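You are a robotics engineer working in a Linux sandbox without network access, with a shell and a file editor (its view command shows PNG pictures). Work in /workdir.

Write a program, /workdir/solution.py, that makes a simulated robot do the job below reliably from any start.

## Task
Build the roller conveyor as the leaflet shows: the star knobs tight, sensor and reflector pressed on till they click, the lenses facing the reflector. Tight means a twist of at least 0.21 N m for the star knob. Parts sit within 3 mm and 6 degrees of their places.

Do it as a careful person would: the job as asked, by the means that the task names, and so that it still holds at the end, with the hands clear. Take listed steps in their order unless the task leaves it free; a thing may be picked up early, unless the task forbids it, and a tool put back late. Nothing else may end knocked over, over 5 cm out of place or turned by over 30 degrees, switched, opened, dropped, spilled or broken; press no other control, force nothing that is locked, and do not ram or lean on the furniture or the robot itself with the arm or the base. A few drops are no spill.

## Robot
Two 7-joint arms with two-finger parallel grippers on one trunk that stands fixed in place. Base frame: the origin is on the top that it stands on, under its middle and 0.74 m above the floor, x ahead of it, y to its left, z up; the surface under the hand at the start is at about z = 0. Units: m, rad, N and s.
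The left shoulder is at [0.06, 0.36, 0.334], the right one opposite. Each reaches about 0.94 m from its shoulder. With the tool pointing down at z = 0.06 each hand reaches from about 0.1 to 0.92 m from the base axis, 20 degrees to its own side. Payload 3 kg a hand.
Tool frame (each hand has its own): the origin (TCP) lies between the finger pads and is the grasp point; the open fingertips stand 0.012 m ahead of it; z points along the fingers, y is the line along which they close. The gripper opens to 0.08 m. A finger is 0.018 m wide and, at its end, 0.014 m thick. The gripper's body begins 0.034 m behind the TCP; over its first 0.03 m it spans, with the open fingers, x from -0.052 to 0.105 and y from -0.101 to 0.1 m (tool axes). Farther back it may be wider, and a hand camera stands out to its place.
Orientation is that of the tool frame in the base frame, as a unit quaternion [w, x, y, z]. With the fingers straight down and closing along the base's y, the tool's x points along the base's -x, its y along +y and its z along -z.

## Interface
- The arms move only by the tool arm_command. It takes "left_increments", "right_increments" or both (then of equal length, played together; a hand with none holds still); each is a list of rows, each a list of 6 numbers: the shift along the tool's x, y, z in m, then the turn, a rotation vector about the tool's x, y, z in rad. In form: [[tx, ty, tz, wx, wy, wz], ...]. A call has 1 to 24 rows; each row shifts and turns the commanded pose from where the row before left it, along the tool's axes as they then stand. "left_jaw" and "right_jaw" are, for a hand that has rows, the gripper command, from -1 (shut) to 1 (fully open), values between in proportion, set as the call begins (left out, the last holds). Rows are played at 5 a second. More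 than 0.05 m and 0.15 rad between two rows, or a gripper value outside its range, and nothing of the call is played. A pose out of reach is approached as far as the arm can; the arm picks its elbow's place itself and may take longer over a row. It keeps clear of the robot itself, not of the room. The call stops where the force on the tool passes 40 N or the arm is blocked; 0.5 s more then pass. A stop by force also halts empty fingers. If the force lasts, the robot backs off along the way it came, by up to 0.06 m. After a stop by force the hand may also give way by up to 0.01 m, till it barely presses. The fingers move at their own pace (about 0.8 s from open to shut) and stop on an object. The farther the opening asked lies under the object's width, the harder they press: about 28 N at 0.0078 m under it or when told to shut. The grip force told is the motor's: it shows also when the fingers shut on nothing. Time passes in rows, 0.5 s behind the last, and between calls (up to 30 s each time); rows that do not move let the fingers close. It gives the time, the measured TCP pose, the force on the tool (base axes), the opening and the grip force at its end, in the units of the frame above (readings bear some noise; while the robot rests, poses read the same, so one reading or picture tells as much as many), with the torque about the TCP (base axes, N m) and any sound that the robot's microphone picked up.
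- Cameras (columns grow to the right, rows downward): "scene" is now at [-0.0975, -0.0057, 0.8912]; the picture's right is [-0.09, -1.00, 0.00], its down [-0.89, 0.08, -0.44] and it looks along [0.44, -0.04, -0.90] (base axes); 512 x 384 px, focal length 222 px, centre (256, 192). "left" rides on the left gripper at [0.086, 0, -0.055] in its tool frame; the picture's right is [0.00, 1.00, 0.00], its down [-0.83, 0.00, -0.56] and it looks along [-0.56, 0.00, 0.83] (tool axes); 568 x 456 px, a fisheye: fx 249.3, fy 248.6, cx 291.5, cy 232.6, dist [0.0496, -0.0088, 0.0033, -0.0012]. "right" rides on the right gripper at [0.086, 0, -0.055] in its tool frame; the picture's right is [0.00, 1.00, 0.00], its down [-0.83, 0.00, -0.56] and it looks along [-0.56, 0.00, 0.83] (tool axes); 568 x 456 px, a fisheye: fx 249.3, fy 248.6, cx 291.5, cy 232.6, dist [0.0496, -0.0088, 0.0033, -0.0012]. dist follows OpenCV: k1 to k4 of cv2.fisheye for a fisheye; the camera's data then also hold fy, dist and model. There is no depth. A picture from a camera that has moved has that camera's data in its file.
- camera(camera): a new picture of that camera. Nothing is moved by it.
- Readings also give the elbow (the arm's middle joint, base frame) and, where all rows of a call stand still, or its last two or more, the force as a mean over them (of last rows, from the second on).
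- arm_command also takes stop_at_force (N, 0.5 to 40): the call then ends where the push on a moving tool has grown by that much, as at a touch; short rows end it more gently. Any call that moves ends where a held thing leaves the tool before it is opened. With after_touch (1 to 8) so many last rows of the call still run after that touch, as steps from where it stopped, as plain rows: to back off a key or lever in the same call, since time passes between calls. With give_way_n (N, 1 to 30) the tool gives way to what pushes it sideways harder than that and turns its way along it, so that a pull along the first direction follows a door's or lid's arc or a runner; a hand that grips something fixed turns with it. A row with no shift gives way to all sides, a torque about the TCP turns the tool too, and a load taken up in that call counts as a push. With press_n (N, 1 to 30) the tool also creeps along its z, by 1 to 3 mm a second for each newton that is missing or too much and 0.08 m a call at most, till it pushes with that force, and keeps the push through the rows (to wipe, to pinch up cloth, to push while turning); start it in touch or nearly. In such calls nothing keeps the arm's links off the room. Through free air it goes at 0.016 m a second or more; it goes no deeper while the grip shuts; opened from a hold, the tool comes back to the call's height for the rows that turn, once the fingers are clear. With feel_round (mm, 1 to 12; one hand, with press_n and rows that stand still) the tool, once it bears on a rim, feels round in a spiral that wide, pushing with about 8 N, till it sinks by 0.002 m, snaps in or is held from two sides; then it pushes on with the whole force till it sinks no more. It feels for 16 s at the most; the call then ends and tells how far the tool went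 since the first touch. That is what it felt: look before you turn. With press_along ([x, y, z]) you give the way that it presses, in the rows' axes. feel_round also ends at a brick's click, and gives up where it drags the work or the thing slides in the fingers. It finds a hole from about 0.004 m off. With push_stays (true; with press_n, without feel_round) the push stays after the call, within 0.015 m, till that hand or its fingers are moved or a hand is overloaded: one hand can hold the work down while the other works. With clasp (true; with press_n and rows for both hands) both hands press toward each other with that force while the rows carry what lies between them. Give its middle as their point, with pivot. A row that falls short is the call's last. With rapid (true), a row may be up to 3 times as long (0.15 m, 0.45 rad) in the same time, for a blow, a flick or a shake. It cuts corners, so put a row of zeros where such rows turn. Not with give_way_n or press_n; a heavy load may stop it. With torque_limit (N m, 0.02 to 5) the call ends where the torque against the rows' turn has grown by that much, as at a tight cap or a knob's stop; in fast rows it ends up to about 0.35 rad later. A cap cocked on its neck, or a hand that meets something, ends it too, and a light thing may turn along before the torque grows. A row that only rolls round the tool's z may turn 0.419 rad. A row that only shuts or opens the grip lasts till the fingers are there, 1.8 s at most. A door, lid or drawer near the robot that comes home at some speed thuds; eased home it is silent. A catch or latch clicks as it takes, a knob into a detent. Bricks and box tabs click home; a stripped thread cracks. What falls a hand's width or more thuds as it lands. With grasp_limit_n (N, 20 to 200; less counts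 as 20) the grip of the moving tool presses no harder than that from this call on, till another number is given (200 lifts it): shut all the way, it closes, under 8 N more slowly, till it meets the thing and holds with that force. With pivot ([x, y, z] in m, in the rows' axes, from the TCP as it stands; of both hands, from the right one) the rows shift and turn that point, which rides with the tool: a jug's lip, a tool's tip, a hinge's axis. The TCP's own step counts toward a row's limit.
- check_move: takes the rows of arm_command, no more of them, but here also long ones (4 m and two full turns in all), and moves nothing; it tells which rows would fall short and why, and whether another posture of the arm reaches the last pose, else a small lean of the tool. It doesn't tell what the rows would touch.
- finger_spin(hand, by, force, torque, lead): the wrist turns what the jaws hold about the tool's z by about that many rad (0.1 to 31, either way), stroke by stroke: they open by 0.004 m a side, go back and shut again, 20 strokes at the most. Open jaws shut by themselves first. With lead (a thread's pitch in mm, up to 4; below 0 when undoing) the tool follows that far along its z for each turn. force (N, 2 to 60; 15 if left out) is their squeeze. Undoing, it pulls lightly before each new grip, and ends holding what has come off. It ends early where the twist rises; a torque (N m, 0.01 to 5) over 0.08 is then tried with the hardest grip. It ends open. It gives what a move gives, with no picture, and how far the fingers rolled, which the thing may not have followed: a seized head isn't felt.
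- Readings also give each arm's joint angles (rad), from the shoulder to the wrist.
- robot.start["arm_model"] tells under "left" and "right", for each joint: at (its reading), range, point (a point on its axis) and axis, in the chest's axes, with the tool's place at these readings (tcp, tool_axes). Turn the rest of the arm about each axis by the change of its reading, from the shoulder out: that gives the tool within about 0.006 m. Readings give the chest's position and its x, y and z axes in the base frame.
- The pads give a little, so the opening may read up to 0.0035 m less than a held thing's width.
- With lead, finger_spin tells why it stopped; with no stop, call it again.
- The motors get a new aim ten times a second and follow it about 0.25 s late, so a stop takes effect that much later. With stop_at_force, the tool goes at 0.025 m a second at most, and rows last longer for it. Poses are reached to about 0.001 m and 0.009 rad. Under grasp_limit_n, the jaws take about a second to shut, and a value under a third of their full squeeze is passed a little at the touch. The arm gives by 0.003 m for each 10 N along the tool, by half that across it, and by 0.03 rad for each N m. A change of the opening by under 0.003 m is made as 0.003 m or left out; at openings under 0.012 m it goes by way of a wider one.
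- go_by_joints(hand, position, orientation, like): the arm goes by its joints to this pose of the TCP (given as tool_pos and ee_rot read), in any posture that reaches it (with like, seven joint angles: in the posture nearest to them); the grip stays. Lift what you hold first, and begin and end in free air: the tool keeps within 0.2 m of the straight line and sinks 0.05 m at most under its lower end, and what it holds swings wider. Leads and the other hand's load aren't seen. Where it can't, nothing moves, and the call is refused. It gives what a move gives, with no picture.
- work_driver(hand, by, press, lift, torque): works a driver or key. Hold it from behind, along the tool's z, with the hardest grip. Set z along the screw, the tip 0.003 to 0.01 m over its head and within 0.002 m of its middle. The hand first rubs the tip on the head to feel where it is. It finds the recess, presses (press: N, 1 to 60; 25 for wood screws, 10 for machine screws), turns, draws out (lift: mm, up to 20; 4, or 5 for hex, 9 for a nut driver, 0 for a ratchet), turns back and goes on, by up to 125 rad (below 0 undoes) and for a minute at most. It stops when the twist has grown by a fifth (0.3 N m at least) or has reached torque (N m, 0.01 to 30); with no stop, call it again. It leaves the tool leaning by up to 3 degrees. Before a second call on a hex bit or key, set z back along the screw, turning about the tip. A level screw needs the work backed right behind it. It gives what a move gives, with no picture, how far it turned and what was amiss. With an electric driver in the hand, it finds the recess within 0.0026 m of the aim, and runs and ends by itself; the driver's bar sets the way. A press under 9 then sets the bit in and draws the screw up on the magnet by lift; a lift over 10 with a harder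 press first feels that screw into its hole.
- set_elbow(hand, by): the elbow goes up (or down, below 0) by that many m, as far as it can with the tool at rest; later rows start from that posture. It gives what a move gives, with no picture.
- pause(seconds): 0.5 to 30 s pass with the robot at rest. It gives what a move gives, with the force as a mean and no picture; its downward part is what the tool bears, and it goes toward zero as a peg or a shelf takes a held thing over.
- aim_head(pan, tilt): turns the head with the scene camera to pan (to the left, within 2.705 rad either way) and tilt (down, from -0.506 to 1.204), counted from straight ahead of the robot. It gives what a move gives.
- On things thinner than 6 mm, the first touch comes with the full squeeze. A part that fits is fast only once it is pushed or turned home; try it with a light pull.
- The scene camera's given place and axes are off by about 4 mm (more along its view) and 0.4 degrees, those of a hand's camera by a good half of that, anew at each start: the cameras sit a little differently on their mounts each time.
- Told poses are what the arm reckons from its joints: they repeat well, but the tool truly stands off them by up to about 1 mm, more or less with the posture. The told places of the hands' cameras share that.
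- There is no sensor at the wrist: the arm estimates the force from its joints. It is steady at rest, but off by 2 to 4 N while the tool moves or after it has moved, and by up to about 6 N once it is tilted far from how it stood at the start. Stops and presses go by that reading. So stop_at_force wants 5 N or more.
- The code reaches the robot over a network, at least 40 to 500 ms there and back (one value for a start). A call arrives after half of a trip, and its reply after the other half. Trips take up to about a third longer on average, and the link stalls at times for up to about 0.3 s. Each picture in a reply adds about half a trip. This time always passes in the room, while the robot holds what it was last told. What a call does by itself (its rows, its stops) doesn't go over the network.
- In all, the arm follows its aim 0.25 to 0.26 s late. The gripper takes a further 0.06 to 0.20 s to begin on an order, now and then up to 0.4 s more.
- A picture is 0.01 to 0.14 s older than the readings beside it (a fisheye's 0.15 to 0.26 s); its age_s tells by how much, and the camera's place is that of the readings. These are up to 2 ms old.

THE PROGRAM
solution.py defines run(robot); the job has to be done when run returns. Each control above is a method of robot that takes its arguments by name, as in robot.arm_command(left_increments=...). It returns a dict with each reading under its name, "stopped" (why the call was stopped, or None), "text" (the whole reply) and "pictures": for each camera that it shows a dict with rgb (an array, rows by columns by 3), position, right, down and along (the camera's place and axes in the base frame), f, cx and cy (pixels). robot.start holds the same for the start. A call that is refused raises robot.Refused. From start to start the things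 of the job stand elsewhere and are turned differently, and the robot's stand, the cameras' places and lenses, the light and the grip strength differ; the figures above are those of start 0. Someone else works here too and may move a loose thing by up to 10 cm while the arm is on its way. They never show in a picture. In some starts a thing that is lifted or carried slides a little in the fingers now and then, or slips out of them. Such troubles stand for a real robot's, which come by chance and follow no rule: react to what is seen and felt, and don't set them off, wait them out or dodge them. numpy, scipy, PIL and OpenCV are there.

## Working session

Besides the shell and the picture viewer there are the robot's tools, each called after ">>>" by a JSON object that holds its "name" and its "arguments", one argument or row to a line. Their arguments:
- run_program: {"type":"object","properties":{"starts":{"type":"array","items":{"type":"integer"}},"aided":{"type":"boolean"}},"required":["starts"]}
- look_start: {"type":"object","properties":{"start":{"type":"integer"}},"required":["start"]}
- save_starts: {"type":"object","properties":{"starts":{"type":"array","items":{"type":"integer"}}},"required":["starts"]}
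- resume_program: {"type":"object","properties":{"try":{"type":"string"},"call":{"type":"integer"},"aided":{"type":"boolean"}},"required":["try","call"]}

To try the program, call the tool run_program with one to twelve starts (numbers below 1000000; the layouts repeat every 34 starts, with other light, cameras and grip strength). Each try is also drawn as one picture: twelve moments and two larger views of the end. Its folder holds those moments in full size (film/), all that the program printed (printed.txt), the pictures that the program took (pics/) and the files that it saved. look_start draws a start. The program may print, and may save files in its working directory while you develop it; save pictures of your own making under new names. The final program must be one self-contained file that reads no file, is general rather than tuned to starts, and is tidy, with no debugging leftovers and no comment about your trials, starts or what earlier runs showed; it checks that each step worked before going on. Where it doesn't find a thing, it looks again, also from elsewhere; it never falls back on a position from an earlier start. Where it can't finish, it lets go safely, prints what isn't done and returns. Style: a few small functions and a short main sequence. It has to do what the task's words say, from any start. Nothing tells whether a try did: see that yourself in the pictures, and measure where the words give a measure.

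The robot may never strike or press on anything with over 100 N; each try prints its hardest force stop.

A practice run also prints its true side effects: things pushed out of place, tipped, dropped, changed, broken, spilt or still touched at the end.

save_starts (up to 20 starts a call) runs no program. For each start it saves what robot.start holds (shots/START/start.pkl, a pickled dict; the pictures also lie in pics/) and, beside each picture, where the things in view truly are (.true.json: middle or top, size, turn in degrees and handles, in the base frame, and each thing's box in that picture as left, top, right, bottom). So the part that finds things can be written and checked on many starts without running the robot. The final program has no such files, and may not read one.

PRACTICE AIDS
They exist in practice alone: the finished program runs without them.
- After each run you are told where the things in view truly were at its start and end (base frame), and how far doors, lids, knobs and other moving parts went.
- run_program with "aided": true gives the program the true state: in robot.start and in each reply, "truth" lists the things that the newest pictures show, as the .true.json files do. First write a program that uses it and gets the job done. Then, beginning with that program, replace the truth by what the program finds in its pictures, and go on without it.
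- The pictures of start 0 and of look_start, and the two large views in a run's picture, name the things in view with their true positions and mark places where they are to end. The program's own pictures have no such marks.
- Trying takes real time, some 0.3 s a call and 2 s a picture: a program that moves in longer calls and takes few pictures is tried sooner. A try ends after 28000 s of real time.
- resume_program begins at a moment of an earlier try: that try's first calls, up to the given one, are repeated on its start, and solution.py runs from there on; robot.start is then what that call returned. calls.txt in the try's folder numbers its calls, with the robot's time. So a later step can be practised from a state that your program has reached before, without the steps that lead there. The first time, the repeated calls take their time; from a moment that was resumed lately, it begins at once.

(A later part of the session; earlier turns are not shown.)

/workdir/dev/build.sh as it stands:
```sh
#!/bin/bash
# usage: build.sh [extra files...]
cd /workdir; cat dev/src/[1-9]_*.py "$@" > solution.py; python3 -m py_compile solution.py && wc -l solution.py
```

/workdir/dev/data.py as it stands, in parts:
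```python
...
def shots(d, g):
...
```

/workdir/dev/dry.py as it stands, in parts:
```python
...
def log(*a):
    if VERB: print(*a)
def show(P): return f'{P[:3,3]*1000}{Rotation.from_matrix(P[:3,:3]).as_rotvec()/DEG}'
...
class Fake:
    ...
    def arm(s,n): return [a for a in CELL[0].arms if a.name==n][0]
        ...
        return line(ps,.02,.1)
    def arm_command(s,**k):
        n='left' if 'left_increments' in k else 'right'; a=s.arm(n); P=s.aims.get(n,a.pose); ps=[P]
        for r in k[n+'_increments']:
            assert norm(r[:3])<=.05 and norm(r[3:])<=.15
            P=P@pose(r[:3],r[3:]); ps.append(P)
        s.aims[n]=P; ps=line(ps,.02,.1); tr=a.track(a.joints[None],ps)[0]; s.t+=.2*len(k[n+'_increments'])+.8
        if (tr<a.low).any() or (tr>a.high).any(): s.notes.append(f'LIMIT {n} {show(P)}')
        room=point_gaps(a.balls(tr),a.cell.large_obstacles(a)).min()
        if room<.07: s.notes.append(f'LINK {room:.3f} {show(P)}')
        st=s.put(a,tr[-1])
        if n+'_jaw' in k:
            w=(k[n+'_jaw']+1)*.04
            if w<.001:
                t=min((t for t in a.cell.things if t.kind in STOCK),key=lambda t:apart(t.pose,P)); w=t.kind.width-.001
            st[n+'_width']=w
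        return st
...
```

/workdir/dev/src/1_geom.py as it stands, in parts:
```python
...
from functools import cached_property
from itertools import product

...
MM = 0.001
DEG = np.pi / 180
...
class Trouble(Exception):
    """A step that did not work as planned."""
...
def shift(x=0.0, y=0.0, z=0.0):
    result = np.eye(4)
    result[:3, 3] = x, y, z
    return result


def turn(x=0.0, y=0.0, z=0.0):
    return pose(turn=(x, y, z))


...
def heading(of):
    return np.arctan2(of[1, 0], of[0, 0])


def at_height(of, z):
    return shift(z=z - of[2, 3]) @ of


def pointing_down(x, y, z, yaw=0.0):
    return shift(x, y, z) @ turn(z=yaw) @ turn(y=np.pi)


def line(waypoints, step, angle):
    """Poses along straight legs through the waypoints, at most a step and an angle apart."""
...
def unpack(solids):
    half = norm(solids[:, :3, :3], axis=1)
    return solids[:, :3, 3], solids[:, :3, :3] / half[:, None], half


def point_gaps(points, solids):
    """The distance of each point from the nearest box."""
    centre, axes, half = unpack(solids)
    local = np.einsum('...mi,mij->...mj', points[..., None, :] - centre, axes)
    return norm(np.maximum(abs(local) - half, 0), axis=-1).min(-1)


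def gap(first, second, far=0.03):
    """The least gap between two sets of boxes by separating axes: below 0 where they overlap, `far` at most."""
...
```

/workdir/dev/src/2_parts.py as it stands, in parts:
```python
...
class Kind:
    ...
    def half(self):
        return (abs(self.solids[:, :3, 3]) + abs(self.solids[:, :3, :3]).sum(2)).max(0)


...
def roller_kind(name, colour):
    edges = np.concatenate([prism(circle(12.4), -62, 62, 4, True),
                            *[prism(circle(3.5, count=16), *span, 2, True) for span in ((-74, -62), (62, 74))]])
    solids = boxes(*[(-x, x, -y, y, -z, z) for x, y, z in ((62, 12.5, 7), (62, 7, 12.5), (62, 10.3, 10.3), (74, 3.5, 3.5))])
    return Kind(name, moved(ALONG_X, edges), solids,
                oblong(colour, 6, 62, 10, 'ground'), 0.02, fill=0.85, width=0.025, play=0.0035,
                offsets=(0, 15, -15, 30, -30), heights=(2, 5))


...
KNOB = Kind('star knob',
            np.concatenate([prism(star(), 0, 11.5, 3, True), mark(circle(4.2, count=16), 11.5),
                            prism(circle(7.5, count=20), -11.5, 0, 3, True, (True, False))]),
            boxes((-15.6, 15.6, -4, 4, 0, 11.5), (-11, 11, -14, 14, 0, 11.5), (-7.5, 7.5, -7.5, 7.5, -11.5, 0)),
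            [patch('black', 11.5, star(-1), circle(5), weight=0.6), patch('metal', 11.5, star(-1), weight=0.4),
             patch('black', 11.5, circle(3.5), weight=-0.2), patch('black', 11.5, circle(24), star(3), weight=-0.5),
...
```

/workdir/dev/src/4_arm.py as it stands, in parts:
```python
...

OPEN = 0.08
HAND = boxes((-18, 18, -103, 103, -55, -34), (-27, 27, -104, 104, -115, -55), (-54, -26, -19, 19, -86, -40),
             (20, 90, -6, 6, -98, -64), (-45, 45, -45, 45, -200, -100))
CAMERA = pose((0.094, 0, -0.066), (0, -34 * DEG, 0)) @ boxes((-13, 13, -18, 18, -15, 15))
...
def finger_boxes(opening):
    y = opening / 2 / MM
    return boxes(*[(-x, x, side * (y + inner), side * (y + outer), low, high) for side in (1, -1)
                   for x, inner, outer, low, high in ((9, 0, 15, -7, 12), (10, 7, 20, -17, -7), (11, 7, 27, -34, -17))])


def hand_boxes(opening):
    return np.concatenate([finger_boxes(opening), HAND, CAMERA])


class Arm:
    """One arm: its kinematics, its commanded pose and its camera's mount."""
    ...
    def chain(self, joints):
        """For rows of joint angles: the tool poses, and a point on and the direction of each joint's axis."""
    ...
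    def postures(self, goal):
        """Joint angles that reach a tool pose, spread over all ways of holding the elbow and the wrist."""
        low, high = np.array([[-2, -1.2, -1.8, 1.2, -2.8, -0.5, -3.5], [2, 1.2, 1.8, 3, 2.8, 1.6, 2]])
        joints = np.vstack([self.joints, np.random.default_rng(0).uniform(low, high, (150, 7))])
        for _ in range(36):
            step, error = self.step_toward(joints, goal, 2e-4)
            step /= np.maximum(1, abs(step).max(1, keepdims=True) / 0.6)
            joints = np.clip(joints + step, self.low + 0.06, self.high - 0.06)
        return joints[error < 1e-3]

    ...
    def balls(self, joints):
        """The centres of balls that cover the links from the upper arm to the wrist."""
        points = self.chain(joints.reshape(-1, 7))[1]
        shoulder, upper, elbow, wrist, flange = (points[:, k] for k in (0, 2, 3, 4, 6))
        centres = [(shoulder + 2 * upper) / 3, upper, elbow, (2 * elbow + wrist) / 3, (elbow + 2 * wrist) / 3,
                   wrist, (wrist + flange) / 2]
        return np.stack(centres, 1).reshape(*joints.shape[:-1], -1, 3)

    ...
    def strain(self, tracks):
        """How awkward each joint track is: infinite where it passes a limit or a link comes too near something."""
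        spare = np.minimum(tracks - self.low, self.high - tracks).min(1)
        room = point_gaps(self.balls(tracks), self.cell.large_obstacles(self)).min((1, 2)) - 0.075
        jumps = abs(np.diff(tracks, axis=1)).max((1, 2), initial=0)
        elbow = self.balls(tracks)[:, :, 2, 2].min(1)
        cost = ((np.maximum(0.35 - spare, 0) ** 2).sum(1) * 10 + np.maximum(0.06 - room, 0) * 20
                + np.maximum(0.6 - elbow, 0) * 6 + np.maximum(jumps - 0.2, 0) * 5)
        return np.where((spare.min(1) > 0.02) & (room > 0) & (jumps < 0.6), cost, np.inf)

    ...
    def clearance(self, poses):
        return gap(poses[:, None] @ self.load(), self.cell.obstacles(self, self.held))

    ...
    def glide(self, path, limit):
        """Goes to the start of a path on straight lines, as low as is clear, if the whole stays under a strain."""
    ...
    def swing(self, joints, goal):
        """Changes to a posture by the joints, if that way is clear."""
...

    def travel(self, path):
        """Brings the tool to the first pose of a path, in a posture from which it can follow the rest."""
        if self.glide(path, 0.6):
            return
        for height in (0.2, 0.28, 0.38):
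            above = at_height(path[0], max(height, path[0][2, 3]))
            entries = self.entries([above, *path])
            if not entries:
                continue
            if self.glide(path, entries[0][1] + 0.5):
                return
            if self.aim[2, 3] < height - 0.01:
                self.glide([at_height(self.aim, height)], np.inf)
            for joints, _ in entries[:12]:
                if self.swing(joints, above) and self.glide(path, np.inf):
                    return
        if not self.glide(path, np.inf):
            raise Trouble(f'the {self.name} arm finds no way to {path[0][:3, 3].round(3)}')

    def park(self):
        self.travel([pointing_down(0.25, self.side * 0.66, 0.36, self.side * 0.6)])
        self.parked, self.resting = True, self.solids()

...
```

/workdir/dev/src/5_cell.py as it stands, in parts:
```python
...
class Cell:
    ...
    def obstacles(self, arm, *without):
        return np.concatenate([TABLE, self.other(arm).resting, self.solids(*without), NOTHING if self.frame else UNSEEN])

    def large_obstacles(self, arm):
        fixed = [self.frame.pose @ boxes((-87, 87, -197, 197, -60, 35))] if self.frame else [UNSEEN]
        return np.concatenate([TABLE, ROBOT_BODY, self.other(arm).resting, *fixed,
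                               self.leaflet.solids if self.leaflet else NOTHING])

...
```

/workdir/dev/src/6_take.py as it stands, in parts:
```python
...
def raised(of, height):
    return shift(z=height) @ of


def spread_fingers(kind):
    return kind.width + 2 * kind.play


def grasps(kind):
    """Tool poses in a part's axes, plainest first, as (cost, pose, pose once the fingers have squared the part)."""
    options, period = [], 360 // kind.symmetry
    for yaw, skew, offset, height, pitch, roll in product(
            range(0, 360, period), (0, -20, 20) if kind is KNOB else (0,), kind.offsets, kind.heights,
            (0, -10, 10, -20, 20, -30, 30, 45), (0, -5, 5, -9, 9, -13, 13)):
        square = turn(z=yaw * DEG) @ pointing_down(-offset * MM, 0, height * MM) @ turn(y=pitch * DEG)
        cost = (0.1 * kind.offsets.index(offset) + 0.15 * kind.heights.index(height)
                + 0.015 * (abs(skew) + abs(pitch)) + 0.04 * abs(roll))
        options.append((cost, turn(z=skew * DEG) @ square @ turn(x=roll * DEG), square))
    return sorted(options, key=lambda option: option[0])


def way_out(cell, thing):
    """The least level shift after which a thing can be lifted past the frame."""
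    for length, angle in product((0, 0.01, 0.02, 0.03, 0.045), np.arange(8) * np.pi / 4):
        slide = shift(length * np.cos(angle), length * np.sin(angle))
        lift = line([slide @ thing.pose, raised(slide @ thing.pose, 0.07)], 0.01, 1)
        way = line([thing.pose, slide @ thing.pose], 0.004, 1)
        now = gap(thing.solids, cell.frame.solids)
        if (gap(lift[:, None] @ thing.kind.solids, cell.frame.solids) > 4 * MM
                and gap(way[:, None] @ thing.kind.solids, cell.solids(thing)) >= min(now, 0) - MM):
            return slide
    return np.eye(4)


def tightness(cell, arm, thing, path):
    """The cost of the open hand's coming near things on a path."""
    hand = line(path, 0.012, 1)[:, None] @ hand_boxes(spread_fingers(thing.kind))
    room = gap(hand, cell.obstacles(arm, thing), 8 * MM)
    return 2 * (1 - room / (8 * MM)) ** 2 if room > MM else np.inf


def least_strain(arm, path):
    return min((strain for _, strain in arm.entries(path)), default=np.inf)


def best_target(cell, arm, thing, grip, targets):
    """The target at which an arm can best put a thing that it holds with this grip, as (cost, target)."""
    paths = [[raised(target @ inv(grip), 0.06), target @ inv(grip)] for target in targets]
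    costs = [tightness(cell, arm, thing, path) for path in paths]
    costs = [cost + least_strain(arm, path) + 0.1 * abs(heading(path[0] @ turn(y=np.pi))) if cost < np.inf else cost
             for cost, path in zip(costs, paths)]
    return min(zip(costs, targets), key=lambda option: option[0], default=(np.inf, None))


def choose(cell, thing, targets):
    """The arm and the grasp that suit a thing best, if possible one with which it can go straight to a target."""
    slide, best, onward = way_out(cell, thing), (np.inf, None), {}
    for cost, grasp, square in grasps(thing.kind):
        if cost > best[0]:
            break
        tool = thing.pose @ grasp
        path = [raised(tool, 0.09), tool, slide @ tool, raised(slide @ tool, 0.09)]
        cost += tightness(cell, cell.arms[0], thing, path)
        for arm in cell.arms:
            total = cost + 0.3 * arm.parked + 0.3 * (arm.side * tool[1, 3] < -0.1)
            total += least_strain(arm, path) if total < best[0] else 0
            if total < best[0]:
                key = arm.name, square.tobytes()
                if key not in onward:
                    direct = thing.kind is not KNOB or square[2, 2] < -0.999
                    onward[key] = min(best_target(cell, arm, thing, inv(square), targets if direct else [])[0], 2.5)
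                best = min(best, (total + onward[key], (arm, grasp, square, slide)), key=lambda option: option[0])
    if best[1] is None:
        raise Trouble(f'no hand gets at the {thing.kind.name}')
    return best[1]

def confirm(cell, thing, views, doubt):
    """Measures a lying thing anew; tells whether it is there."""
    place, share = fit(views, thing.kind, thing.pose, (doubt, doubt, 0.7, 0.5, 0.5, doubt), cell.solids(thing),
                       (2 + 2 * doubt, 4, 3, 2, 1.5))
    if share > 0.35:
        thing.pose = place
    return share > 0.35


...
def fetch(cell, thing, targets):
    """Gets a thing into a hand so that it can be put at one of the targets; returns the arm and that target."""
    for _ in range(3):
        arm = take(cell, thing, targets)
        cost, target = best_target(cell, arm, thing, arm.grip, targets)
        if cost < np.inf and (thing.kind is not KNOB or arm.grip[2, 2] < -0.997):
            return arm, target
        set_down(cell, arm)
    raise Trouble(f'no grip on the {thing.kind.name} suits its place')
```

```bash
cd /workdir && python3 - <<'E'
s=open('dev/src/4_arm.py').read()
s=s.replace('''                   for x, inner, outer, low, high in ((9, 0, 15, -7, 12), (10, 7, 20, -17, -7), (11, 7, 27, -34, -17))])''',
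'''                   for x, inner, outer, low, high in ((9, 0, 15, -7, 12), (10, 4, 17.5, -12, -7), (10, 7, 21, -19, -12),
                                                      (11, 7, 27, -34, -19))])''')
s=s.replace('''        joints = np.vstack([self.joints, np.random.default_rng(0).uniform(low, high, (150, 7))])
        for _ in range(36):''','''        joints = np.vstack([self.joints, np.random.default_rng(0).uniform(low, high, (80, 7))])
        for _ in range(28):''')
s=s.replace('''        spare = np.minimum(tracks - self.low, self.high - tracks).min(1)
        room = point_gaps(self.balls(tracks), self.cell.large_obstacles(self)).min((1, 2)) - 0.075
        jumps = abs(np.diff(tracks, axis=1)).max((1, 2), initial=0)
        elbow = self.balls(tracks)[:, :, 2, 2].min(1)
''','''        spare, balls = np.minimum(tracks - self.low, self.high - tracks).min(1), self.balls(tracks)
        room = point_gaps(balls, self.cell.large_obstacles(self)).min((1, 2)) - 0.075
        jumps = abs(np.diff(tracks, axis=1)).max((1, 2), initial=0)
        elbow = balls[:, :, 2, 2].min(1)
''')
s=s.replace("for height in (0.2, 0.28, 0.38):","for height in (SWING_HEIGHT, 0.28, 0.38):").replace("OPEN = 0.08\n","OPEN = 0.08\nSWING_HEIGHT = 0.2\n")
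open('dev/src/4_arm.py','w').write(s)
s=open('dev/src/1_geom.py').read()
s=s.replace('''    centre, axes, half = unpack(solids)
    local = np.einsum('...mi,mij->...mj', points[..., None, :] - centre, axes)
    return norm(np.maximum(abs(local) - half, 0), axis=-1).min(-1)''','''    centre, axes, half = unpack(solids)
    local = points.reshape(-1, 3) @ axes - centre[:, None] @ axes
    outside = np.maximum(abs(local) - half[:, None], 0)
    return np.sqrt(np.einsum('mni,mni->mn', outside, outside).min(0)).reshape(points.shape[:-1])''')
s=s.replace("from itertools import product","from heapq import heappop, heappush\nfrom itertools import count, product")
s=s.replace("from itertools import count, product","from itertools import product")
open('dev/src/1_geom.py','w').write(s)
s=open('dev/src/2_parts.py').read()
s=s.replace("play=0.0035","play=0.003").replace("heights=(2, 5)","heights=(4, 7)")
open('dev/src/2_parts.py','w').write(s)

s=open('dev/src/6_take.py').read()
a=s.index("def grasps"); b=s.index("def way_out")
s=s[:a]+'''def grasps(kind):
    """Tool poses in a part's axes, as (cost, pose, pose once the fingers have squared the part)."""
    for yaw, skew, offset, height, pitch, roll in product(
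            range(0, 360, 360 // kind.symmetry), (0, -20, 20) if kind is KNOB else (0,), kind.offsets, kind.heights,
            (0, -10, 10, -20, 20, -30, 30, 45), (0, -5, 5, -9, 9, -13, 13)):
        square = turn(z=yaw * DEG) @ pointing_down(-offset * MM, 0, height * MM) @ turn(y=pitch * DEG)
        cost = (0.1 * kind.offsets.index(offset) + 0.2 * kind.heights.index(height)
                + 0.025 * (abs(skew) + abs(pitch)) + 0.1 * abs(roll))
        yield cost, turn(z=skew * DEG) @ square @ turn(x=roll * DEG), square


'''+s[b:]
a=s.index("def tightness"); b=s.index("def confirm")
s=s[:a]+'''def tightness(cell, arm, thing, path):
    """The cost of the open hand's coming near things on a path."""
    hand = line(path, 0.012, 1)[:, None] @ hand_boxes(spread_fingers(thing.kind))
    room = gap(hand, cell.obstacles(arm, thing), 8 * MM)
    return 2 * (1 - room / (8 * MM)) ** 2 if room > MM else np.inf


def awkwardness(arm, path):
    """The cost of an arm's coming down to a path and following it."""
    entries = arm.entries([at_height(path[0], SWING_HEIGHT), *path])
    return max(entries[0][1] - 0.5, 0) if entries else np.inf


def cheapest(options):
    """The option with the least sum of costs, as (sum, option). Each comes with an iterator of its costs, none
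    below 0, which is run only as far as needed."""
    queue = [(0.0, index, option, costs) for index, (option, costs) in enumerate(options)]
    while queue:
        total, index, option, costs = heappop(queue)
        cost = next(costs, None)
        if cost is None:
            return total, option
        if cost < np.inf:
            heappush(queue, (total + cost, index, option, costs))
    return np.inf, None


def best_target(cell, arm, thing, grip, targets):
    """The target at which an arm can best put a thing that it holds with this grip, as (cost, target)."""
    def costs(tool):
        yield 0.2 * abs(heading(tool @ turn(y=np.pi)))
        yield tightness(cell, arm, thing, [raised(tool, 0.05), tool])
        yield awkwardness(arm, [tool])

    if thing.kind is KNOB and grip[2, 2] > -0.997:
        return np.inf, None
    return cheapest((target, costs(target @ inv(grip))) for target in targets)


def choose(cell, thing, targets):
    """The arm and the grasp that suit a thing best, if possible one with which it can go straight to a target."""
    slide, strains, onward = way_out(cell, thing), {}, {}

    def costs(arm, cost, grasp, square):
        tool = thing.pose @ grasp
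        yield cost + 0.2 * arm.parked + 0.3 * (arm.side * tool[1, 3] < -0.1)
        path = [tool, slide @ tool, raised(slide @ tool, 0.09)]
        yield tightness(cell, arm, thing, [raised(tool, 0.09), *path])
        key = arm, grasp[:3, :3].tobytes()
        if key not in strains:
            strains[key] = awkwardness(arm, path)
        yield strains[key]
        key = arm, square.tobytes()
        if key not in onward:
            onward[key] = min(best_target(cell, arm, thing, inv(square), targets)[0], 3)
        yield onward[key] * bool(targets)

    _, best = cheapest(((arm, grasp, square, slide), costs(arm, cost, grasp, square))
                       for cost, grasp, square in grasps(thing.kind) for arm in cell.arms)
    if best is None:
        raise Trouble(f'no hand gets at the {thing.kind.name}')
    return best


'''+s[b:]
s=s.replace("if cost < np.inf and (thing.kind is not KNOB or arm.grip[2, 2] < -0.997):","if cost < np.inf:")
open('dev/src/6_take.py','w').write(s)
E
V=1 python3 -m cProfile -o /tmp/prof dev/dry.py /tmp/m.py 5 25 2>&1 | grep -v "^grip\|^off\|^after\|^tight"; python3 -c "
import pstats; pstats.Stats('/tmp/prof').sort_stats('cumtime').print_stats(22)" | tail -28 | cut -c1-130
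```

```text
Traceback (most recent call last):
  File "dev/dry.py", line 85, in <module>
    try: run(R); res='ok'
         ~~~^^^
  File "<string>", line 1061, in run
  File "<string>", line 1027, in drop_in
  File "<string>", line 1017, in bring
  File "<string>", line 997, in fetch
  File "<string>", line 950, in take
  File "<string>", line 686, in travel
Trouble: the left arm finds no way to [ 0.2 -0.3  0.1]
roller[441 267] l yaw-97 tilt[0 0] off[0. 4.] slide[0 0] room3.0 0s
roller[395 273] l yaw-97 tilt[0 0] off[0. 4.] slide[0 0] room6.0 1s
guide[189 -65] l yaw102 tilt[0 0] off[15. 10.] slide[0 0] room6.5 1s
knob[278 201] r yaw-1 tilt[0 0] off[ 0. 10.] slide[0 0] room9.5 3s
reflector[214 283] r yaw7 tilt[ 0 20] off[ 0. 18.] slide[0 0] room5.4 3s
stop[ 206 -314] l yaw-84 tilt[ -5 -30] off[35. 21.] slide[0 0] room6.2 5s
5 FAIL Trouble('the left arm finds no way to [ 0.2 -0.3  0.1]') sim181s real17s calls81 reflector[214 283] r yaw7 tilt[ 0 20] off[ 0. 18.] slide[0 0] room5.4 3s | stop[ 206 -314] l yaw-84 tilt[ -5 -30] off[35. 21.] slide[0 0] room6.2 5s
Traceback (most recent call last):
  File "dev/dry.py", line 85, in <module>
    try: run(R); res='ok'
         ~~~^^^
  File "<string>", line 1061, in run
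  File "<string>", line 1027, in drop_in
  File "<string>", line 1017, in bring
  File "<string>", line 997, in fetch
  File "<string>", line 950, in take
  File "<string>", line 686, in travel
Trouble: the left arm finds no way to [ 0.1 -0.2  0.1]
roller[441 396] l yaw105 tilt[0 0] off[0. 4.] slide[0 0] room2.3 1s
roller[530 420] l yaw105 tilt[0 0] off[0. 4.] slide[0 0] room3.3 1s
guide[193  97] r yaw92 tilt[0 0] off[15. 10.] slide[0 0] room6.5 1s
knob[301 315] r yaw55 tilt[0 0] off[ 0. 10.] slide[0 0] room9.5 8s
reflector[229 293] r yaw24 tilt[0 0] off[ 0. 18.] slide[0 0] room17.7 1s
stop[ 165 -226] l yaw-54 tilt[0 0] off[35. 14.] slide[0 0] room9.3 1s
25 FAIL Trouble('the left arm finds no way to [ 0.1 -0.2  0.1]') sim181s real17s calls81 knob[301 315] r yaw55 tilt[0 0] off[ 0. 10.] slide[0 0] room9.5 8s
   Ordered by: cumulative time
   List reduced from 2403 to 22 due to restriction <22>

   ncalls  tottime  percall  cumtime  percall filename:lineno(function)
    381/1    0.019    0.000   35.013   35.013 {built-in method builtins.exec}
        1    0.000    0.000   35.013   35.013 dev/dry.py:1(<module>)
        2    0.000    0.000   34.127   17.063 <string>:1037(run)
       12    0.000    0.000   31.683    2.640 <string>:1016(bring)
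       12    0.000    0.000   30.380    2.532 <string>:994(fetch)
       12    0.001    0.000   30.119    2.510 <string>:945(take)
   101/22    0.056    0.001   26.203    1.191 <string>:876(cheapest)
       12    0.002    0.000   26.189    2.182 dev/dry.py:70(choose)
       12    0.043    0.004   26.160    2.180 <string>:902(choose)
42006/41570    0.014    0.000   25.098    0.001 {built-in method builtins.next}
    75898    0.133    0.000   24.831    0.000 <string>:906(costs)
    47248    2.983    0.000   18.363    0.000 <string>:537(step_toward)
      672    0.037    0.000   16.038    0.024 <string>:589(entries)
      639    0.004    0.000   15.217    0.024 <string>:870(awkwardness)
        8    0.000    0.000   13.668    1.709 <string>:1026(drop_in)
      672    0.254    0.000   10.089    0.015 <string>:546(postures)
     5691    0.092    0.000    9.666    0.002 <string>:863(tightness)
    48408    6.935    0.000    8.909    0.000 <string>:527(chain)
      935    0.058    0.000    8.891    0.010 <string>:556(track)
       52    0.001    0.000    7.295    0.140 <string>:669(travel)
     6730    2.619    0.000    6.456    0.001 <string>:100(gap)
      110    0.009    0.000    6.252    0.057 <string>:638(glide)
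```

```bash
cd /workdir && cat > dev/dry_extra.py <<'E'
_tr=Arm.travel
def _t(self,path):
    try: _tr(self,path)
    except Trouble:
        print('from',show(self.aim),self.joints,'to',show(path[0]))
        for h in (.2,.28,.38):
            ab=at_height(path[0],h); E=self.entries([ab,*path]); print(h,len(E),'clear at above',self.clearance(np.array([ab])),'down',self.clearance(line([ab,path[0]],.01,1)),'line',self.clearance(line([at_height(self.aim,h),ab],.01,.1)))
            for j,st in E[:3]:
                way=np.linspace(self.joints,j,40); print('   ',j,round(st,2),self.clearance(self.chain(way)[0]),point_gaps(self.balls(way),self.cell.large_obstacles(self)).min())
        raise
Arm.travel=_t
E
python3 dev/dry.py /tmp/m.py 5 25 2>&1
```

```text
from [250. 660. 380.][  53.2 -172.     0. ] [-1.4 -0.7  0.4  2.5  0.2  1.3 -0.6] to [ 202.3 -279.2  134. ][106.8 115.9 -33.4]
0.2 31 clear at above 0.006195959408688306 down 0.006195959408688306 line -0.017077707512269197
    [ 1.   0.4  0.4  2.2  0.2  0.1 -0.4] 1.18 0.00619595940868839 0.11514357445126772
    [ 0.9  0.4  0.4  2.2  0.1  0.1 -0.3] 1.19 0.006195959408688154 0.11514357445126772
    [ 1.3  0.4  0.1  2.1  0.6  0.2 -0.7] 1.17 0.006195959408688362 0.10443602108279933
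0.28 19 clear at above 0.006195959408688306 down 0.006195959408688306 line -0.017077707512269197
    [ 0.6  0.3  0.8  2.1 -0.1  0.3 -0.1] 1.21 0.006195959408707569 0.10356974349935745
    [ 0.5  0.3  0.8  2.1 -0.1  0.3 -0.1] 1.21 0.006195959408687987 0.10378761882107929
    [ 0.7  0.3  0.7  2.1  0.   0.3 -0.2] 1.24 0.006195959408688292 0.10047986286498166
0.38 19 clear at above -0.005030867217176105 down -0.005030867217176105 line -0.005896774200695759
    [ 0.1  0.2  1.3  2.  -0.1  0.5 -0.1] 1.35 -0.005030867217176133 0.09622177392644908
    [ 0.2  0.2  1.2  2.  -0.   0.5 -0.1] 1.39 -0.005030867217175966 0.09392652477603256
    [ 0.2  0.2  1.2  2.  -0.   0.5 -0.1] 1.39 -0.005030867217176216 0.0938822790992129
5 FAIL Trouble('the left arm finds no way to [ 0.2 -0.3  0.1]') sim181s real15s calls81 reflector[214 283] r yaw7 tilt[ 0 20] off[ 0. 18.] slide[0 0] room5.4 3s | stop[ 206 -314] l yaw-84 tilt[ -5 -30] off[35. 21.] slide[0 0] room6.2 4s
from [250. 660. 360.][-53.2 172.    0. ] [-0.2 -0.8 -0.6  2.6 -0.5  1.3  0. ] to [ 144.4 -197.7  127. ][ 81.7 160.4  -0. ]
0.2 8 clear at above 0.009342469716582369 down 0.009342469716582369 line -0.03245645795771957
    [ 0.4  0.4  1.   2.1 -0.5  0.8  0.8] 1.49 0.009342469716582313 0.08278183805214848
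    [ 0.3  0.5  1.1  2.1 -0.6  0.9  0.9] 1.48 0.009342469716582286 0.08623194112153035
    [ 0.5  0.4  1.   2.1 -0.4  0.8  0.8] 1.49 0.009342469716582397 0.08193151121694191
0.28 0 clear at above -0.02216020903486282 down -0.02216020903486282 line -0.03245645795771957
0.38 0 clear at above -0.05931207716172021 down -0.05931207716172021 line -0.05931207716172021
25 FAIL Trouble('the left arm finds no way to [ 0.1 -0.2  0.1]') sim181s real14s calls81 knob[301 315] r yaw55 tilt[0 0] off[ 0. 10.] slide[0 0] room9.5 7s
```

```bash
cd /workdir && python3 - <<'E'
s=open('dev/src/4_arm.py').read()
a=s.index("    def travel(self"); b=s.index("    def park(self")
s=s[:a]+'''    def gates(self, goal):
        """Poses in free air, over a goal or nearer the table's middle, from which the hand can come down to it."""
        for pull, height in product((0, 0.3, 0.6), (SWING_HEIGHT, 0.28, 0.36)):
            gate = at_height(shift(*pull * ((0.38, 0.0) - goal[:2, 3])) @ goal, max(height, goal[2, 3]))
            if self.clearance(gate[None]) > 0.02:
                yield gate

    def travel(self, path):
        """Brings the tool to the first pose of a path, in a posture from which it can follow the rest."""
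        if self.glide(path, 0.6):
            return
        for gate in self.gates(path[0]):
            entries = self.entries([gate, at_height(path[0], gate[2, 3]), *path])
            if not entries:
                continue
            if self.glide(path, entries[0][1] + 0.5):
                return
            if self.aim[2, 3] < gate[2, 3] - 0.01 or self.clearance(self.aim[None]) < 0.02:
                any(self.glide([out], np.inf) for out in self.gates(at_height(self.aim, gate[2, 3])))
            if any(self.swing(joints, gate) for joints, _ in entries[:12]) and self.glide(path, np.inf):
                return
        if not self.glide(path, np.inf):
            raise Trouble(f'the {self.name} arm finds no way to {path[0][:3, 3].round(3)}')

'''+s[b:]
open('dev/src/4_arm.py','w').write(s)
E
python3 dev/dry.py /tmp/m.py 5 25 2>&1; dev/build.sh /tmp/m.py dev/debug.py
```

```text
5 ok sim207s real11s calls95 reflector[214 283] r yaw7 tilt[ 0 20] off[ 0. 18.] slide[0 0] room5.4 2s | stop[ 206 -314] l yaw-84 tilt[ -5 -30] off[35. 21.] slide[0 0] room6.2 3s
25 ok sim203s real11s calls93 knob[301 315] r yaw55 tilt[0 0] off[ 0. 10.] slide[0 0] room9.5 5s | stop[ 165 -226] l yaw-54 tilt[  0 -20] off[15. 14.] slide[0 0] room9.7 1s
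1134 solution.py
```

>>> {"name": "run_program", "arguments": {
  "starts": [5,25]
}}

```text
start 5: the program ran to its end; ended at 253 s after 226 calls; force stops 0; side effects: none; picture: runs/010_start5/film.png
truly, at the start (base frame, m): drive roller middle [0.441, 0.267, 0.02], turned -97.0 degrees; steel roller middle [0.395, 0.273, 0.02], turned -97.0 degrees; steel roller middle [0.487, 0.262, 0.02], turned -97.0 degrees; steel roller middle [0.532, 0.256, 0.02], turned -97.0 degrees; steel roller middle [0.358, -0.399, 0.02], turned -90.0 degrees; steel roller middle [0.404, -0.399, 0.02], turned -90.0 degrees; steel roller middle [0.45, -0.399, 0.02], turned -90.0 degrees; side guide middle [0.189, -0.065, 0.008], turned -78.0 degrees; side guide middle [0.275, -0.07, 0.008], turned -88.0 degrees; end stop middle [0.206, -0.314, 0.023], turned 6.0 degrees; star knob middle [0.176, 0.193, 0.012], turned -112.0 degrees; star knob middle [0.257, -0.256, 0.012], turned -75.0 degrees; star knob middle [0.278, 0.201, 0.012], turned -61.0 degrees; star knob middle [0.284, -0.336, 0.012], turned -68.0 degrees; light sensor middle [0.281, -0.403, 0.018], turned -104.0 degrees; reflector middle [0.214, 0.283, 0.018], turned -83.0 degrees
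truly, at the end (base frame, m): drive roller middle [0.407, 0.114, 0.052], turned 180.0 degrees; steel roller middle [0.407, 0.065, 0.052], turned 0.0 degrees; steel roller middle [0.487, 0.262, 0.02], turned -97.0 degrees; steel roller middle [0.532, 0.256, 0.02], turned -97.0 degrees; steel roller middle [0.358, -0.399, 0.02], turned -90.0 degrees; steel roller middle [0.404, -0.399, 0.02], turned -90.0 degrees; steel roller middle [0.45, -0.399, 0.02], turned -90.0 degrees; side guide middle [0.33, -0.031, 0.068], turned -90.0 degrees; side guide middle [0.275, -0.07, 0.008], turned -88.0 degrees; end stop middle [0.206, -0.314, 0.023], turned 6.0 degrees; star knob middle [0.176, 0.193, 0.012], turned -112.0 degrees; star knob middle [0.257, -0.256, 0.012], turned -75.0 degrees; star knob middle [0.366, 0.089, 0.063], turned 92.0 degrees; star knob middle [0.284, -0.336, 0.012], turned -68.0 degrees; light sensor middle [0.281, -0.403, 0.018], turned -104.0 degrees; reflector middle [0.214, 0.283, 0.018], turned -83.0 degrees
^^^^^^^^^^^
  File "solution.py", line 1022, in bring
    arm, target = fetch(cell, thing, targets)
                  ~~~~~^^^^^^^^^^^^^^^^^^^^^^
  File "solution.py", line 1002, in fetch
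    arm = take(cell, thing, targets)
  File "solution.py", line 955, in take
    arm.travel([raised(tool, 0.09), tool, raised(slide @ tool, 0.09)])
    ~~~~~~~~~~^^^^^^^^^^^^^^^^^^^^^^^^^^^^^^^^^^^^^^^^^^^^^^^^^^^^^^^^
  File "solution.py", line 691, in travel
    raise Trouble(f'the {self.name} arm finds no way to {path[0][:3, 3].round(3)}')
<run_path>.Trouble: the right arm finds no way to [0.21 0.28 0.13]

start 25: the program ran to its end; ended at 280 s after 219 calls; force stops 0; side effects: none; picture: runs/010_start25/film.png
truly, at the start (base frame, m): drive roller middle [0.441, 0.396, 0.02], turned -75.0 degrees; steel roller middle [0.397, 0.384, 0.02], turned -75.0 degrees; steel roller middle [0.485, 0.408, 0.02], turned -75.0 degrees; steel roller middle [0.53, 0.42, 0.02], turned -75.0 degrees; steel roller middle [0.42, -0.334, 0.02], turned -62.0 degrees; steel roller middle [0.461, -0.312, 0.02], turned -62.0 degrees; steel roller middle [0.502, -0.291, 0.02], turned -62.0 degrees; side guide middle [0.193, 0.097, 0.008], turned -88.0 degrees; side guide middle [0.252, 0.021, 0.008], turned -89.0 degrees; end stop middle [0.165, -0.226, 0.023], turned 36.0 degrees; star knob middle [0.17, 0.291, 0.012], turned -109.0 degrees; star knob middle [0.291, -0.179, 0.012], turned -115.0 degrees; star knob middle [0.301, 0.315, 0.012], turned -65.0 degrees; star knob middle [0.269, -0.233, 0.012], turned -99.0 degrees; light sensor middle [0.293, -0.301, 0.018], turned -109.0 degrees; reflector middle [0.229, 0.293, 0.018], turned -66.0 degrees
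truly, at the end (base frame, m): drive roller middle [0.408, 0.213, 0.052], turned 180.0 degrees; steel roller middle [0.396, 0.384, 0.02], turned -74.0 degrees; steel roller middle [0.485, 0.408, 0.02], turned -74.0 degrees; steel roller middle [0.408, 0.165, 0.052], turned -180.0 degrees; steel roller middle [0.42, -0.334, 0.02], turned -62.0 degrees; steel roller middle [0.461, -0.312, 0.02], turned -62.0 degrees; steel roller middle [0.502, -0.291, 0.02], turned -62.0 degrees; side guide middle [0.331, 0.069, 0.068], turned -90.0 degrees; side guide middle [0.252, 0.021, 0.008], turned -89.0 degrees; end stop middle [0.165, -0.226, 0.023], turned 36.0 degrees; star knob middle [0.17, 0.291, 0.012], turned -109.0 degrees; star knob middle [0.291, -0.179, 0.012], turned -115.0 degrees; star knob middle [0.393, 0.191, 0.059], turned 31.0 degrees; star knob middle [0.269, -0.233, 0.012], turned -99.0 degrees; light sensor middle [0.293, -0.301, 0.018], turned -109.0 degrees; reflector middle [0.229, 0.293, 0.018], turned -66.0 degrees
^^^^^^^^^^^
  File "solution.py", line 1022, in bring
    arm, target = fetch(cell, thing, targets)
                  ~~~~~^^^^^^^^^^^^^^^^^^^^^^
  File "solution.py", line 1002, in fetch
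    arm = take(cell, thing, targets)
  File "solution.py", line 955, in take
    arm.travel([raised(tool, 0.09), tool, raised(slide @ tool, 0.09)])
    ~~~~~~~~~~^^^^^^^^^^^^^^^^^^^^^^^^^^^^^^^^^^^^^^^^^^^^^^^^^^^^^^^^
  File "solution.py", line 691, in travel
    raise Trouble(f'the {self.name} arm finds no way to {path[0][:3, 3].round(3)}')
<run_path>.Trouble: the right arm finds no way to [0.23 0.29 0.13]
```

```bash
cd /workdir
grep -v "go_by_joints\|find " runs/010_start5/log.txt | sed -n '/#4[4-9]/,$p' | cut -c1-260 | sed 's/arm_command/ac/; s/_jaw//' | head -150
```

```text
[  58.7 #44] ac left 11 {} [497.2 -56.8 370.1] F [-0.1  1.7  0.3] w 0.0799  {"left joints allow a turn about the tool's z of": [5.061, -1.047]}
[  58.7 #45] look left 10
[  76.5 #48] ac left 6 {} [440.9 266.4 115.3] F [1.5 1.1 1.6] w 0.0799  {"left joints allow a turn about the tool's z of": [5.236, -0.349]}
[  76.5 #49] look left 11
[  76.5 #49]    fit drive roller [11] [ 0.38 -0.1  -0.56][-0.02  0.2  -0.2 ] 0.61
[  78.0 #50] ac left 3 {'left': -0.22499999999999998} [440.9 266.8  57.8] F [0.9 2.  0.8] w 0.0309  {"left joints allow a turn about the tool's z of": [6.109, -1.222]}
[  78.0 #51] look left 12
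[  78.0 #51]    fit drive roller [12] [-0.49 -0.18  0.58][ 0.01 -0.18 -0.02] 0.56
[  78.0 #51]    fit drive roller [11, 12] [ 0.13  0.05 -0.15][0.07 0.02 0.01] 0.57
[  80.2 #52] ac left 2 {'stop_at_force': 12} [441.1 267.1  25.4] F [0.4 2.  0.7] w 0.0309  {"left joints allow a turn about the tool's z of": [6.283, -1.222]}
[  81.4 #53] ac left 1 {'left': -1.0} [441.1 267.2  25.4] F [0.3 1.9 0.6] w 0.0245  {"left joints allow a turn about the tool's z of": [6.283, -1.222]}
[  82.9 #54] ac left 4 {} [441.5 266.8  74.9] F [ 0.1  1.7 -2.7] w 0.0245  {"left joints allow a turn about the tool's z of": [6.109, -1.222]}
[  82.9 #55] look left 13
[  82.9 #55]    fit drive roller [13] [ 0.41  0.06 -1.1 ][ 0.03 -0.88 -0.21] 0.50
[  87.0 #57] ac left 15 {} [406.6 113.4  84.7] F [0.2 2.4 0.8] w 0.0245  {"left joints allow a turn about the tool's z of": [5.061, -1.396]}
[  87.0 #58] look left 14
[  87.0 #58]    fit drive roller [14] [-0.53 -0.22  0.8 ][0.04 1.   0.09] 0.59
[  87.0 #58]    fit frame [14] [-0.75 -0.48 -0.34][ 0.06 -0.13 -0.14] 0.76
[  87.0 #58] grip [ 0.14 -0.16  4.31][   0.18 -179.88    0.12]
[  88.3 #59] ac left 2 {} [406.7 112.6  72.1] F [ 0.4  1.3 -1.8] w 0.0245  {"left joints allow a turn about the tool's z of": [5.061, -2.269]}
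[  88.3 #60] look left 15
[  88.3 #60]    fit drive roller [15] [-1.1   0.36  0.29][-0.    0.14  0.  ] 0.59
[  88.3 #60]    fit frame [15] [-0.54 -0.13 -0.22][ 0.04 -0.08 -0.13] 0.71
[  88.3 #60] grip [1.23 0.2  4.03][   0.17 -179.74    0.12]
[  88.3 #60] off [ 1.73 -0.29 -0.72][0.35 0.15 0.07]
[  90.1 #61] ac left 2 {'stop_at_force': 8} [408.3 112.9  62.5] F [ 0.6  2.3 -1.9] w 0.0245 stopped in row 2 (left hand): the force on the tool changed by as much as was asked; the commanded pose now lies on the row's line, as far along as the tool go
[  90.1 #61] after [ 0.09  0.01 -6.11][-0.34 -0.31 -0.04]
[  95.0 #62] ac left 2 {'press_n': 10, 'feel_round': 3} [407.1 113.5  57.3] F [ 0.1  1.4 -0.2] w 0.0245 stopped in row 2 (left hand): it sank and bears again, or is held from two sides; the commanded pose is now the measured one {"left joints allow a 
[  95.0 #62] time: 95.0
left_tool_pos: [0.4071, 0.1135, 0.0573]
left_ee_rot: [-0.024, -0.001, 1.0, 0.001]
left_force: [0.1, 1.4, -0.2]
left_mean force: [-0.25, 1.82, 6.49]
left_ft_torque: [-0.16, 0.02, 0.23]
left_width: 0.0245
left_finger_force: 33.0
left_joint angles: [0.25, 0.291, 0.312, 2.595, -0.206, 0.316, 0.752]
left_elbow: [0.2149, 0.294, 0.6141]
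right_tool_pos: [0.2504, -0.6603, 0.3604]
right_ee_rot: [0.0, 0.295, 0.956, -0.002]
right_force: [-0.3, -1.2, 0.7]
right_mean force: [-0.2, -1.16, 0.75]
right_ft_torque: [0.17, -0.16, -0.11]
right_width: 0.0799
right_finger_force: 0.0
right_joint angles: [-1.443, -0.679, 0.382, 2.587, 0.25, 1.208, -0.632]
right_elbow: [0.0729, -0.2179, 0.6278]
left joints allow a turn about the tool's z of: [5.061, -2.269]
the left tool went since the first touch: [-0.0011, 0.0009, -0.0051]
chest position: [0.0, 0.0001, 0.3339]
chest axes: [[1.0, 0.0, 0.0], [0.0, 1.0, 0.0], [0.0, 0.0, 1.0]]
head pan, tilt: [-0.096, 1.115]
stopped in row 2 (left hand): it sank and bears again, or is held from two sides; the commanded pose is now the measured one
[  95.0 #62] after feel [ 1.32  0.61 -0.92][-0.11  3.13 -0.04]
[  95.0 #63] look left 16
[  96.8 #64] ac left 1 {'left': -0.22499999999999998} [407.4 113.5  57.4] F [0.5 2.  1.9] w 0.0313  {"left joints allow a turn about the tool's z of": [5.061, -2.269]}
[  98.0 #65] ac left 3 {} [407.2 113.8 106.5] F [-0.1  2.3 -0.1] w 0.0313  {"left joints allow a turn about the tool's z of": [5.061, -1.396]}
[  98.0 #66] look left 17
[  98.0 #66]    fit drive roller [17] [-0.51  0.26  0.49][ 0.08  0.16 -0.18] 0.76
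[ 102.8 #68] ac left 16 {} [396.1 272.8 115.9] F [-0.3  1.5 -1.3] w 0.0313  {"left joints allow a turn about the tool's z of": [2.269, -3.665]}
[ 102.8 #69] look left 18
[ 102.8 #69]    fit steel roller [18] [0.5  0.27 1.  ][-0.    0.24 -0.62] 0.69
[ 104.3 #70] ac left 3 {'left': -0.22499999999999998} [396.1 274.3  56.6] F [0.5 1.8 1.1] w 0.0313  {"left joints allow a turn about the tool's z of": [3.142, -4.363]}
[ 104.3 #71] look left 19
[ 104.3 #71]    fit steel roller [19] [-0.26 -0.26  0.5 ][-0.02 -0.26  0.05] 0.66
[ 104.3 #71]    fit steel roller [18, 19] [-0.13  0.1   0.08][ 0.13 -0.3  -0.01] 0.68
[ 106.4 #72] ac left 2 {'stop_at_force': 12} [396.1 272.8  27.9] F [0.5 2.  0.7] w 0.0313  {"left joints allow a turn about the tool's z of": [3.142, -4.363]}
[ 107.7 #73] ac left 1 {'left': -1.0} [396.1 272.7  28. ] F [0.7 2.  0.7] w 0.0241  {"left joints allow a turn about the tool's z of": [3.142, -4.363]}
[ 109.1 #74] ac left 4 {} [395.6 273.8  78.6] F [ 1.2  0.5 -1.6] w 0.0241  {"left joints allow a turn about the tool's z of": [2.967, -3.491]}
[ 109.1 #75] look left 20
[ 109.1 #75]    fit steel roller [20] [ 0.37 -0.05  0.03][-0.    0.15  0.38] 0.63
[ 113.9 #77] ac left 18 {} [408.   65.1  86.2] F [-1.   1.9 -0.1] w 0.0241  {"left joints allow a turn about the tool's z of": [5.061, -2.094]}
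[ 113.9 #78] look left 21
[ 113.9 #78]    fit steel roller [21] [-0.25  0.02 -0.25][0.   0.62 0.06] 0.54
[ 113.9 #78]    fit frame [21] [-0.51  0.   -0.09][ 0.04 -0.09 -0.08] 0.69
[ 113.9 #78] grip [0.12 0.02 7.22][179.99  -0.69   1.2 ]
[ 115.2 #79] ac left 2 {} [407.3  65.2  74.3] F [ 0.   1.6 -1.4] w 0.0241  {"left joints allow a turn about the tool's z of": [5.061, -2.094]}
[ 115.2 #80] look left 22
[ 115.2 #80]    fit steel roller [22] [-0.69  0.11 -0.35][-0.    0.46  0.02] 0.54
[ 115.2 #80]    fit frame [22] [-0.35  0.07  0.02][ 0.03 -0.11 -0.08] 0.69
[ 115.2 #80] grip [-0.58 -0.08  7.56][179.98  -0.72   1.92]
[ 115.2 #80] off [-0.47 -0.16  0.77][-0.16 -0.39 -0.1 ]
[ 117.2 #81] ac left 2 {'stop_at_force': 8} [407.   65.1  60. ] F [-1.4  3.5  1.8] w 0.0241 stopped in row 2 (left hand): the force on the tool changed by as much as was asked; the commanded pose now lies on the row's line, as far along as the tool go
[ 117.2 #81] after [-0.16 -0.26  0.08][-0.16 -0.39 -0.1 ]
[ 117.2 #82] look left 23
[ 118.5 #83] ac left 1 {'left': -0.22499999999999998} [407.   66.1  59.9] F [-0.9  3.   0. ] w 0.0313  {"left joints allow a turn about the tool's z of": [5.061, -2.094]}
[ 119.8 #84] ac left 3 {} [406.6  65.5 110.4] F [0.7 2.1 1.1] w 0.0313  {"left joints allow a turn about the tool's z of": [5.061, -1.396]}
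[ 119.8 #85] look left 24
[ 119.8 #85]    fit steel roller [24] [ 0.13 -0.23 -0.12][ 0.12 -0.32 -0.28] 0.58
[ 122.6 #87] ac left 6 {} [407.   66.2 200.1] F [ 2.1  2.9 -0.5] w 0.0313  {"left joints allow a turn about the tool's z of": [4.189, -1.396]}
[ 130.8 #90] ac left 6 {} [193.  -79.3 108.8] F [0.8 0.4 0.6] w 0.0313  {"left joints allow a turn about the tool's z of": [1.222, -5.411]}
[ 130.8 #91] look left 25
[ 130.8 #91]    fit side guide [25] [0.03 0.79 0.04][-0.   -0.01 -0.2 ] 0.90
[ 132.3 #92] ac left 3 {'left': -0.19999999999999996} [192.3 -79.3  41.1] F [0.4 1.9 0.2] w 0.0313  {"left joints allow a turn about the tool's z of": [1.222, -5.934]}
[ 132.3 #93] look left 26
[ 132.3 #93]    fit side guide [26] [ 0.12 -0.6  -0.73][ 0.02 -0.15  0.02] 0.90
[ 132.3 #93]    fit side guide [25, 26] [-0.04  0.09  0.03][-0.14 -0.05  0.03] 0.71
[ 134.1 #94] ac left 2 {'stop_at_force': 12} [192.7 -79.6  18.5] F [-1.5  0.8  2.2] w 0.0313  {"left joints allow a turn about the tool's z of": [1.222, -5.934]}
[ 135.3 #95] ac left 1 {'left': -1.0} [192.6 -79.4  18.5] F [-1.   1.   2.1] w 0.0194  {"left joints allow a turn about the tool's z of": [1.222, -5.934]}
[ 136.8 #96] ac left 4 {} [192.7 -78.3  68.1] F [ 0.8  1.9 -0.2] w 0.0194  {"left joints allow a turn about the tool's z of": [1.222, -5.934]}
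[ 136.8 #97] look left 27
[ 136.8 #97]    fit side guide [27] [ 0.02 -0.06  0.79][0.02 0.08 0.16] 0.95
[ 139.4 #99] ac left 8 {} [331.7 -45.8 121.8] F [-0.8  2.3  0.9] w 0.0194  {"left joints allow a turn about the tool's z of": [0.698, -5.934]}
[ 139.4 #100] look left 28
[ 139.4 #100]    fit side guide [28] [0.19 0.04 0.06][-0.02 -0.04  0.05] 0.92
[ 139.4 #100]    fit frame [28] [-0.08 -0.25 -0.1 ][ 0.03  0.06 -0.09] 0.87
[ 139.4 #100] grip [-15.21  -0.02   9.64][  -0.32 -179.96    0.01]
[ 140.7 #101] ac left 2 {} [330.8 -45.8 109.5] F [-0.1  3.   1. ] w 0.0194  {"left joints allow a turn about the tool's z of": [0.698, -5.934]}
[ 140.7 #102] look left 29
[ 140.7 #102]    fit side guide [29] [ 0.15 -0.    0.46][ 0.   -0.02 -0.01] 0.90
[ 140.7 #102]    fit frame [29] [ 0.12  0.15 -0.01][ 0.06  0.06 -0.15] 0.74
[ 140.7 #102] grip [-15.36  -0.02   9.18][  -0.31 -179.98    0.01]
[ 140.7 #102] off [-0.16  0.91 -0.44][ 0.18 -0.04 -0.09]
[ 143.5 #103] ac left 2 {'stop_at_force': 8} [331.1 -46.4  78.5] F [0.2 0.2 0.7] w 0.0194 stopped in row 2 (left hand): the force on the tool changed by as much as was asked; the commanded pose now lies on the row's line, as far along as the tool got 
[ 143.5 #103] after [ 0.44  0.61 -0.44][ 0.18 -0.04 -0.09]
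[ 143.5 #104] look left 30
[ 144.8 #105] ac left 1 {'left': -0.19999999999999996} [331.1 -46.4  78.4] F [ 0.8 -0.2  1.7] w 0.0326  {"left joints allow a turn about the tool's z of": [0.698, -6.283]}
[ 146.0 #106] ac left 3 {} [331.7 -45.8 127.9] F [ 1.3  2.7 -0.1] w 0.0326  {"left joints allow a turn about the tool's z of": [0.698, -5.76]}
[ 146.0 #107] look left 31
[ 146.0 #107]    fit side guide [31] [-0.66  0.36  0.07][ 0.2  -0.1  -0.14] 0.90
[ 155.7 #110] ac left 4 {} [250.2 660.2 359.9] F [ 1.5  2.3 -0.7] w 0.0326  {"left joints allow a turn about the tool's z of": [4.189, -3.491]}
[ 163.6 #113] ac right 6 {} [279.  201.1 112.5] F [0.4 0.2 0.7] w 0.0799  {"right joints allow a turn about the tool's z of": [1.396, -5.411]}
[ 163.6 #114] look right 32
[ 163.6 #114]    fit star knob [32] [ 0.27  0.32 -0.2 ][ 0.06 -0.02 -0.67] 0.65
[ 165.1 #115] ac right 3 {'right': 0.0} [278.5 201.9  47.6] F [0.6 0.1 1.7] w 0.0401  {"right joints allow a turn about the tool's z of": [1.396, -5.411]}
[ 165.1 #116] look right 33
[ 165.1 #116]    fit star knob [33] [ 0.13  0.11 -0.15][-0.03  0.01  0.49] 0.54
[ 165.1 #116]    fit star knob [32, 33] [ 0.07 -0.22 -0.21][ 0.05 -0.04 -0.07] 0.59
[ 167.0 #117] ac right 2 {'stop_at_force': 12} [278.6 202.   22.3] F [-0.7 -0.1  0.2] w 0.0401  {"right joints allow a turn about the tool's z of": [1.396, -5.411]}
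[ 168.1 #118] ac right 1 {'right': -1.0} [278.6 202.   22.3] F [-0.8  0.   0.3] w 0.0275  {"right joints allow a turn about the tool's z of": [1.396, -5.411]}
[ 169.5 #119] ac right 4 {} [278.3 202.3  72.1] F [-1.2  0.3  0.3] w 0.0275  {"right joints allow a turn about the tool's z of": [1.396, -5.411]}
[ 169.5 #120] look right 34
[ 169.5 #120]    fit star knob [34] [0.57 0.09 0.54][ 1.23  2.07 -0.16] 0.53
[ 172.2 #122] ac right 8 {} [331.1  88.  124.9] F [ 0.8  2.3 -0.1] w 0.0275  {"right joints allow a turn about the tool's z of": [1.745, -5.411]}
[ 172.2 #123] look right 35
[ 172.2 #123]    fit star knob [35] [-0.58  0.3  -0.27][ 0.34  0.41 -0.3 ] 0.55
[ 172.2 #123]    fit frame [35] [0.65 0.48 0.08][-0.05  0.11  0.06] 0.78
[ 172.2 #123] grip [0.35 0.18 9.7 ][ -87.91 -153.71    0.17]
[ 173.5 #124] ac right 2 {} [331.9  88.6 113.1] F [ 1.7 -0.2  0.7] w 0.0275  {"right joints allow a turn about the tool's z of": [1.745, -5.411]}
[ 173.5 #125] look right 36
[ 173.5 #125]    fit star knob [36] [-0.52  0.29  0.71][ 0.29  1.05 -0.2 ] 0.56
[ 173.5 #125]    fit frame [36] [0.71 0.23 0.5 ][-0.06  0.16  0.06] 0.76
[ 173.5 #125] grip [ 0.82 -0.1   8.96][ -87.13 -152.94   -0.26]
[ 173.5 #125] off [ 0.43 -0.4  -0.2 ][0.98 0.84 0.12]
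[ 175.2 #126] ac right 2 {'stop_at_force': 6} [332.3  89.  107.4] F [1.2 1.4 1.1] w 0.0275 stopped in row 2 (right hand): the force on the tool changed by as much as was asked; the commanded pose now lies on the row's line, as far along as the tool go
[ 175.2 #126] after [-0.51  0.34 -9.45][-0.05  0.26  0.02]
[ 175.2 #127] look right 37
[ 195.7 #128] finger_spin right 0 {'hand': 'right', 'by': 31, 'force': 15, 'torque': 0.3, 'lead': 1} [339.4  93.2 111.4] F [1.5 1.5 1. ] w 0.0133 the grip shut on nothing {'fingers rolled': 1.047, 'strokes': 1}
[ 195.7 #128] time: 195.7
left_tool_pos: [0.2502, 0.6602, 0.3599]
```

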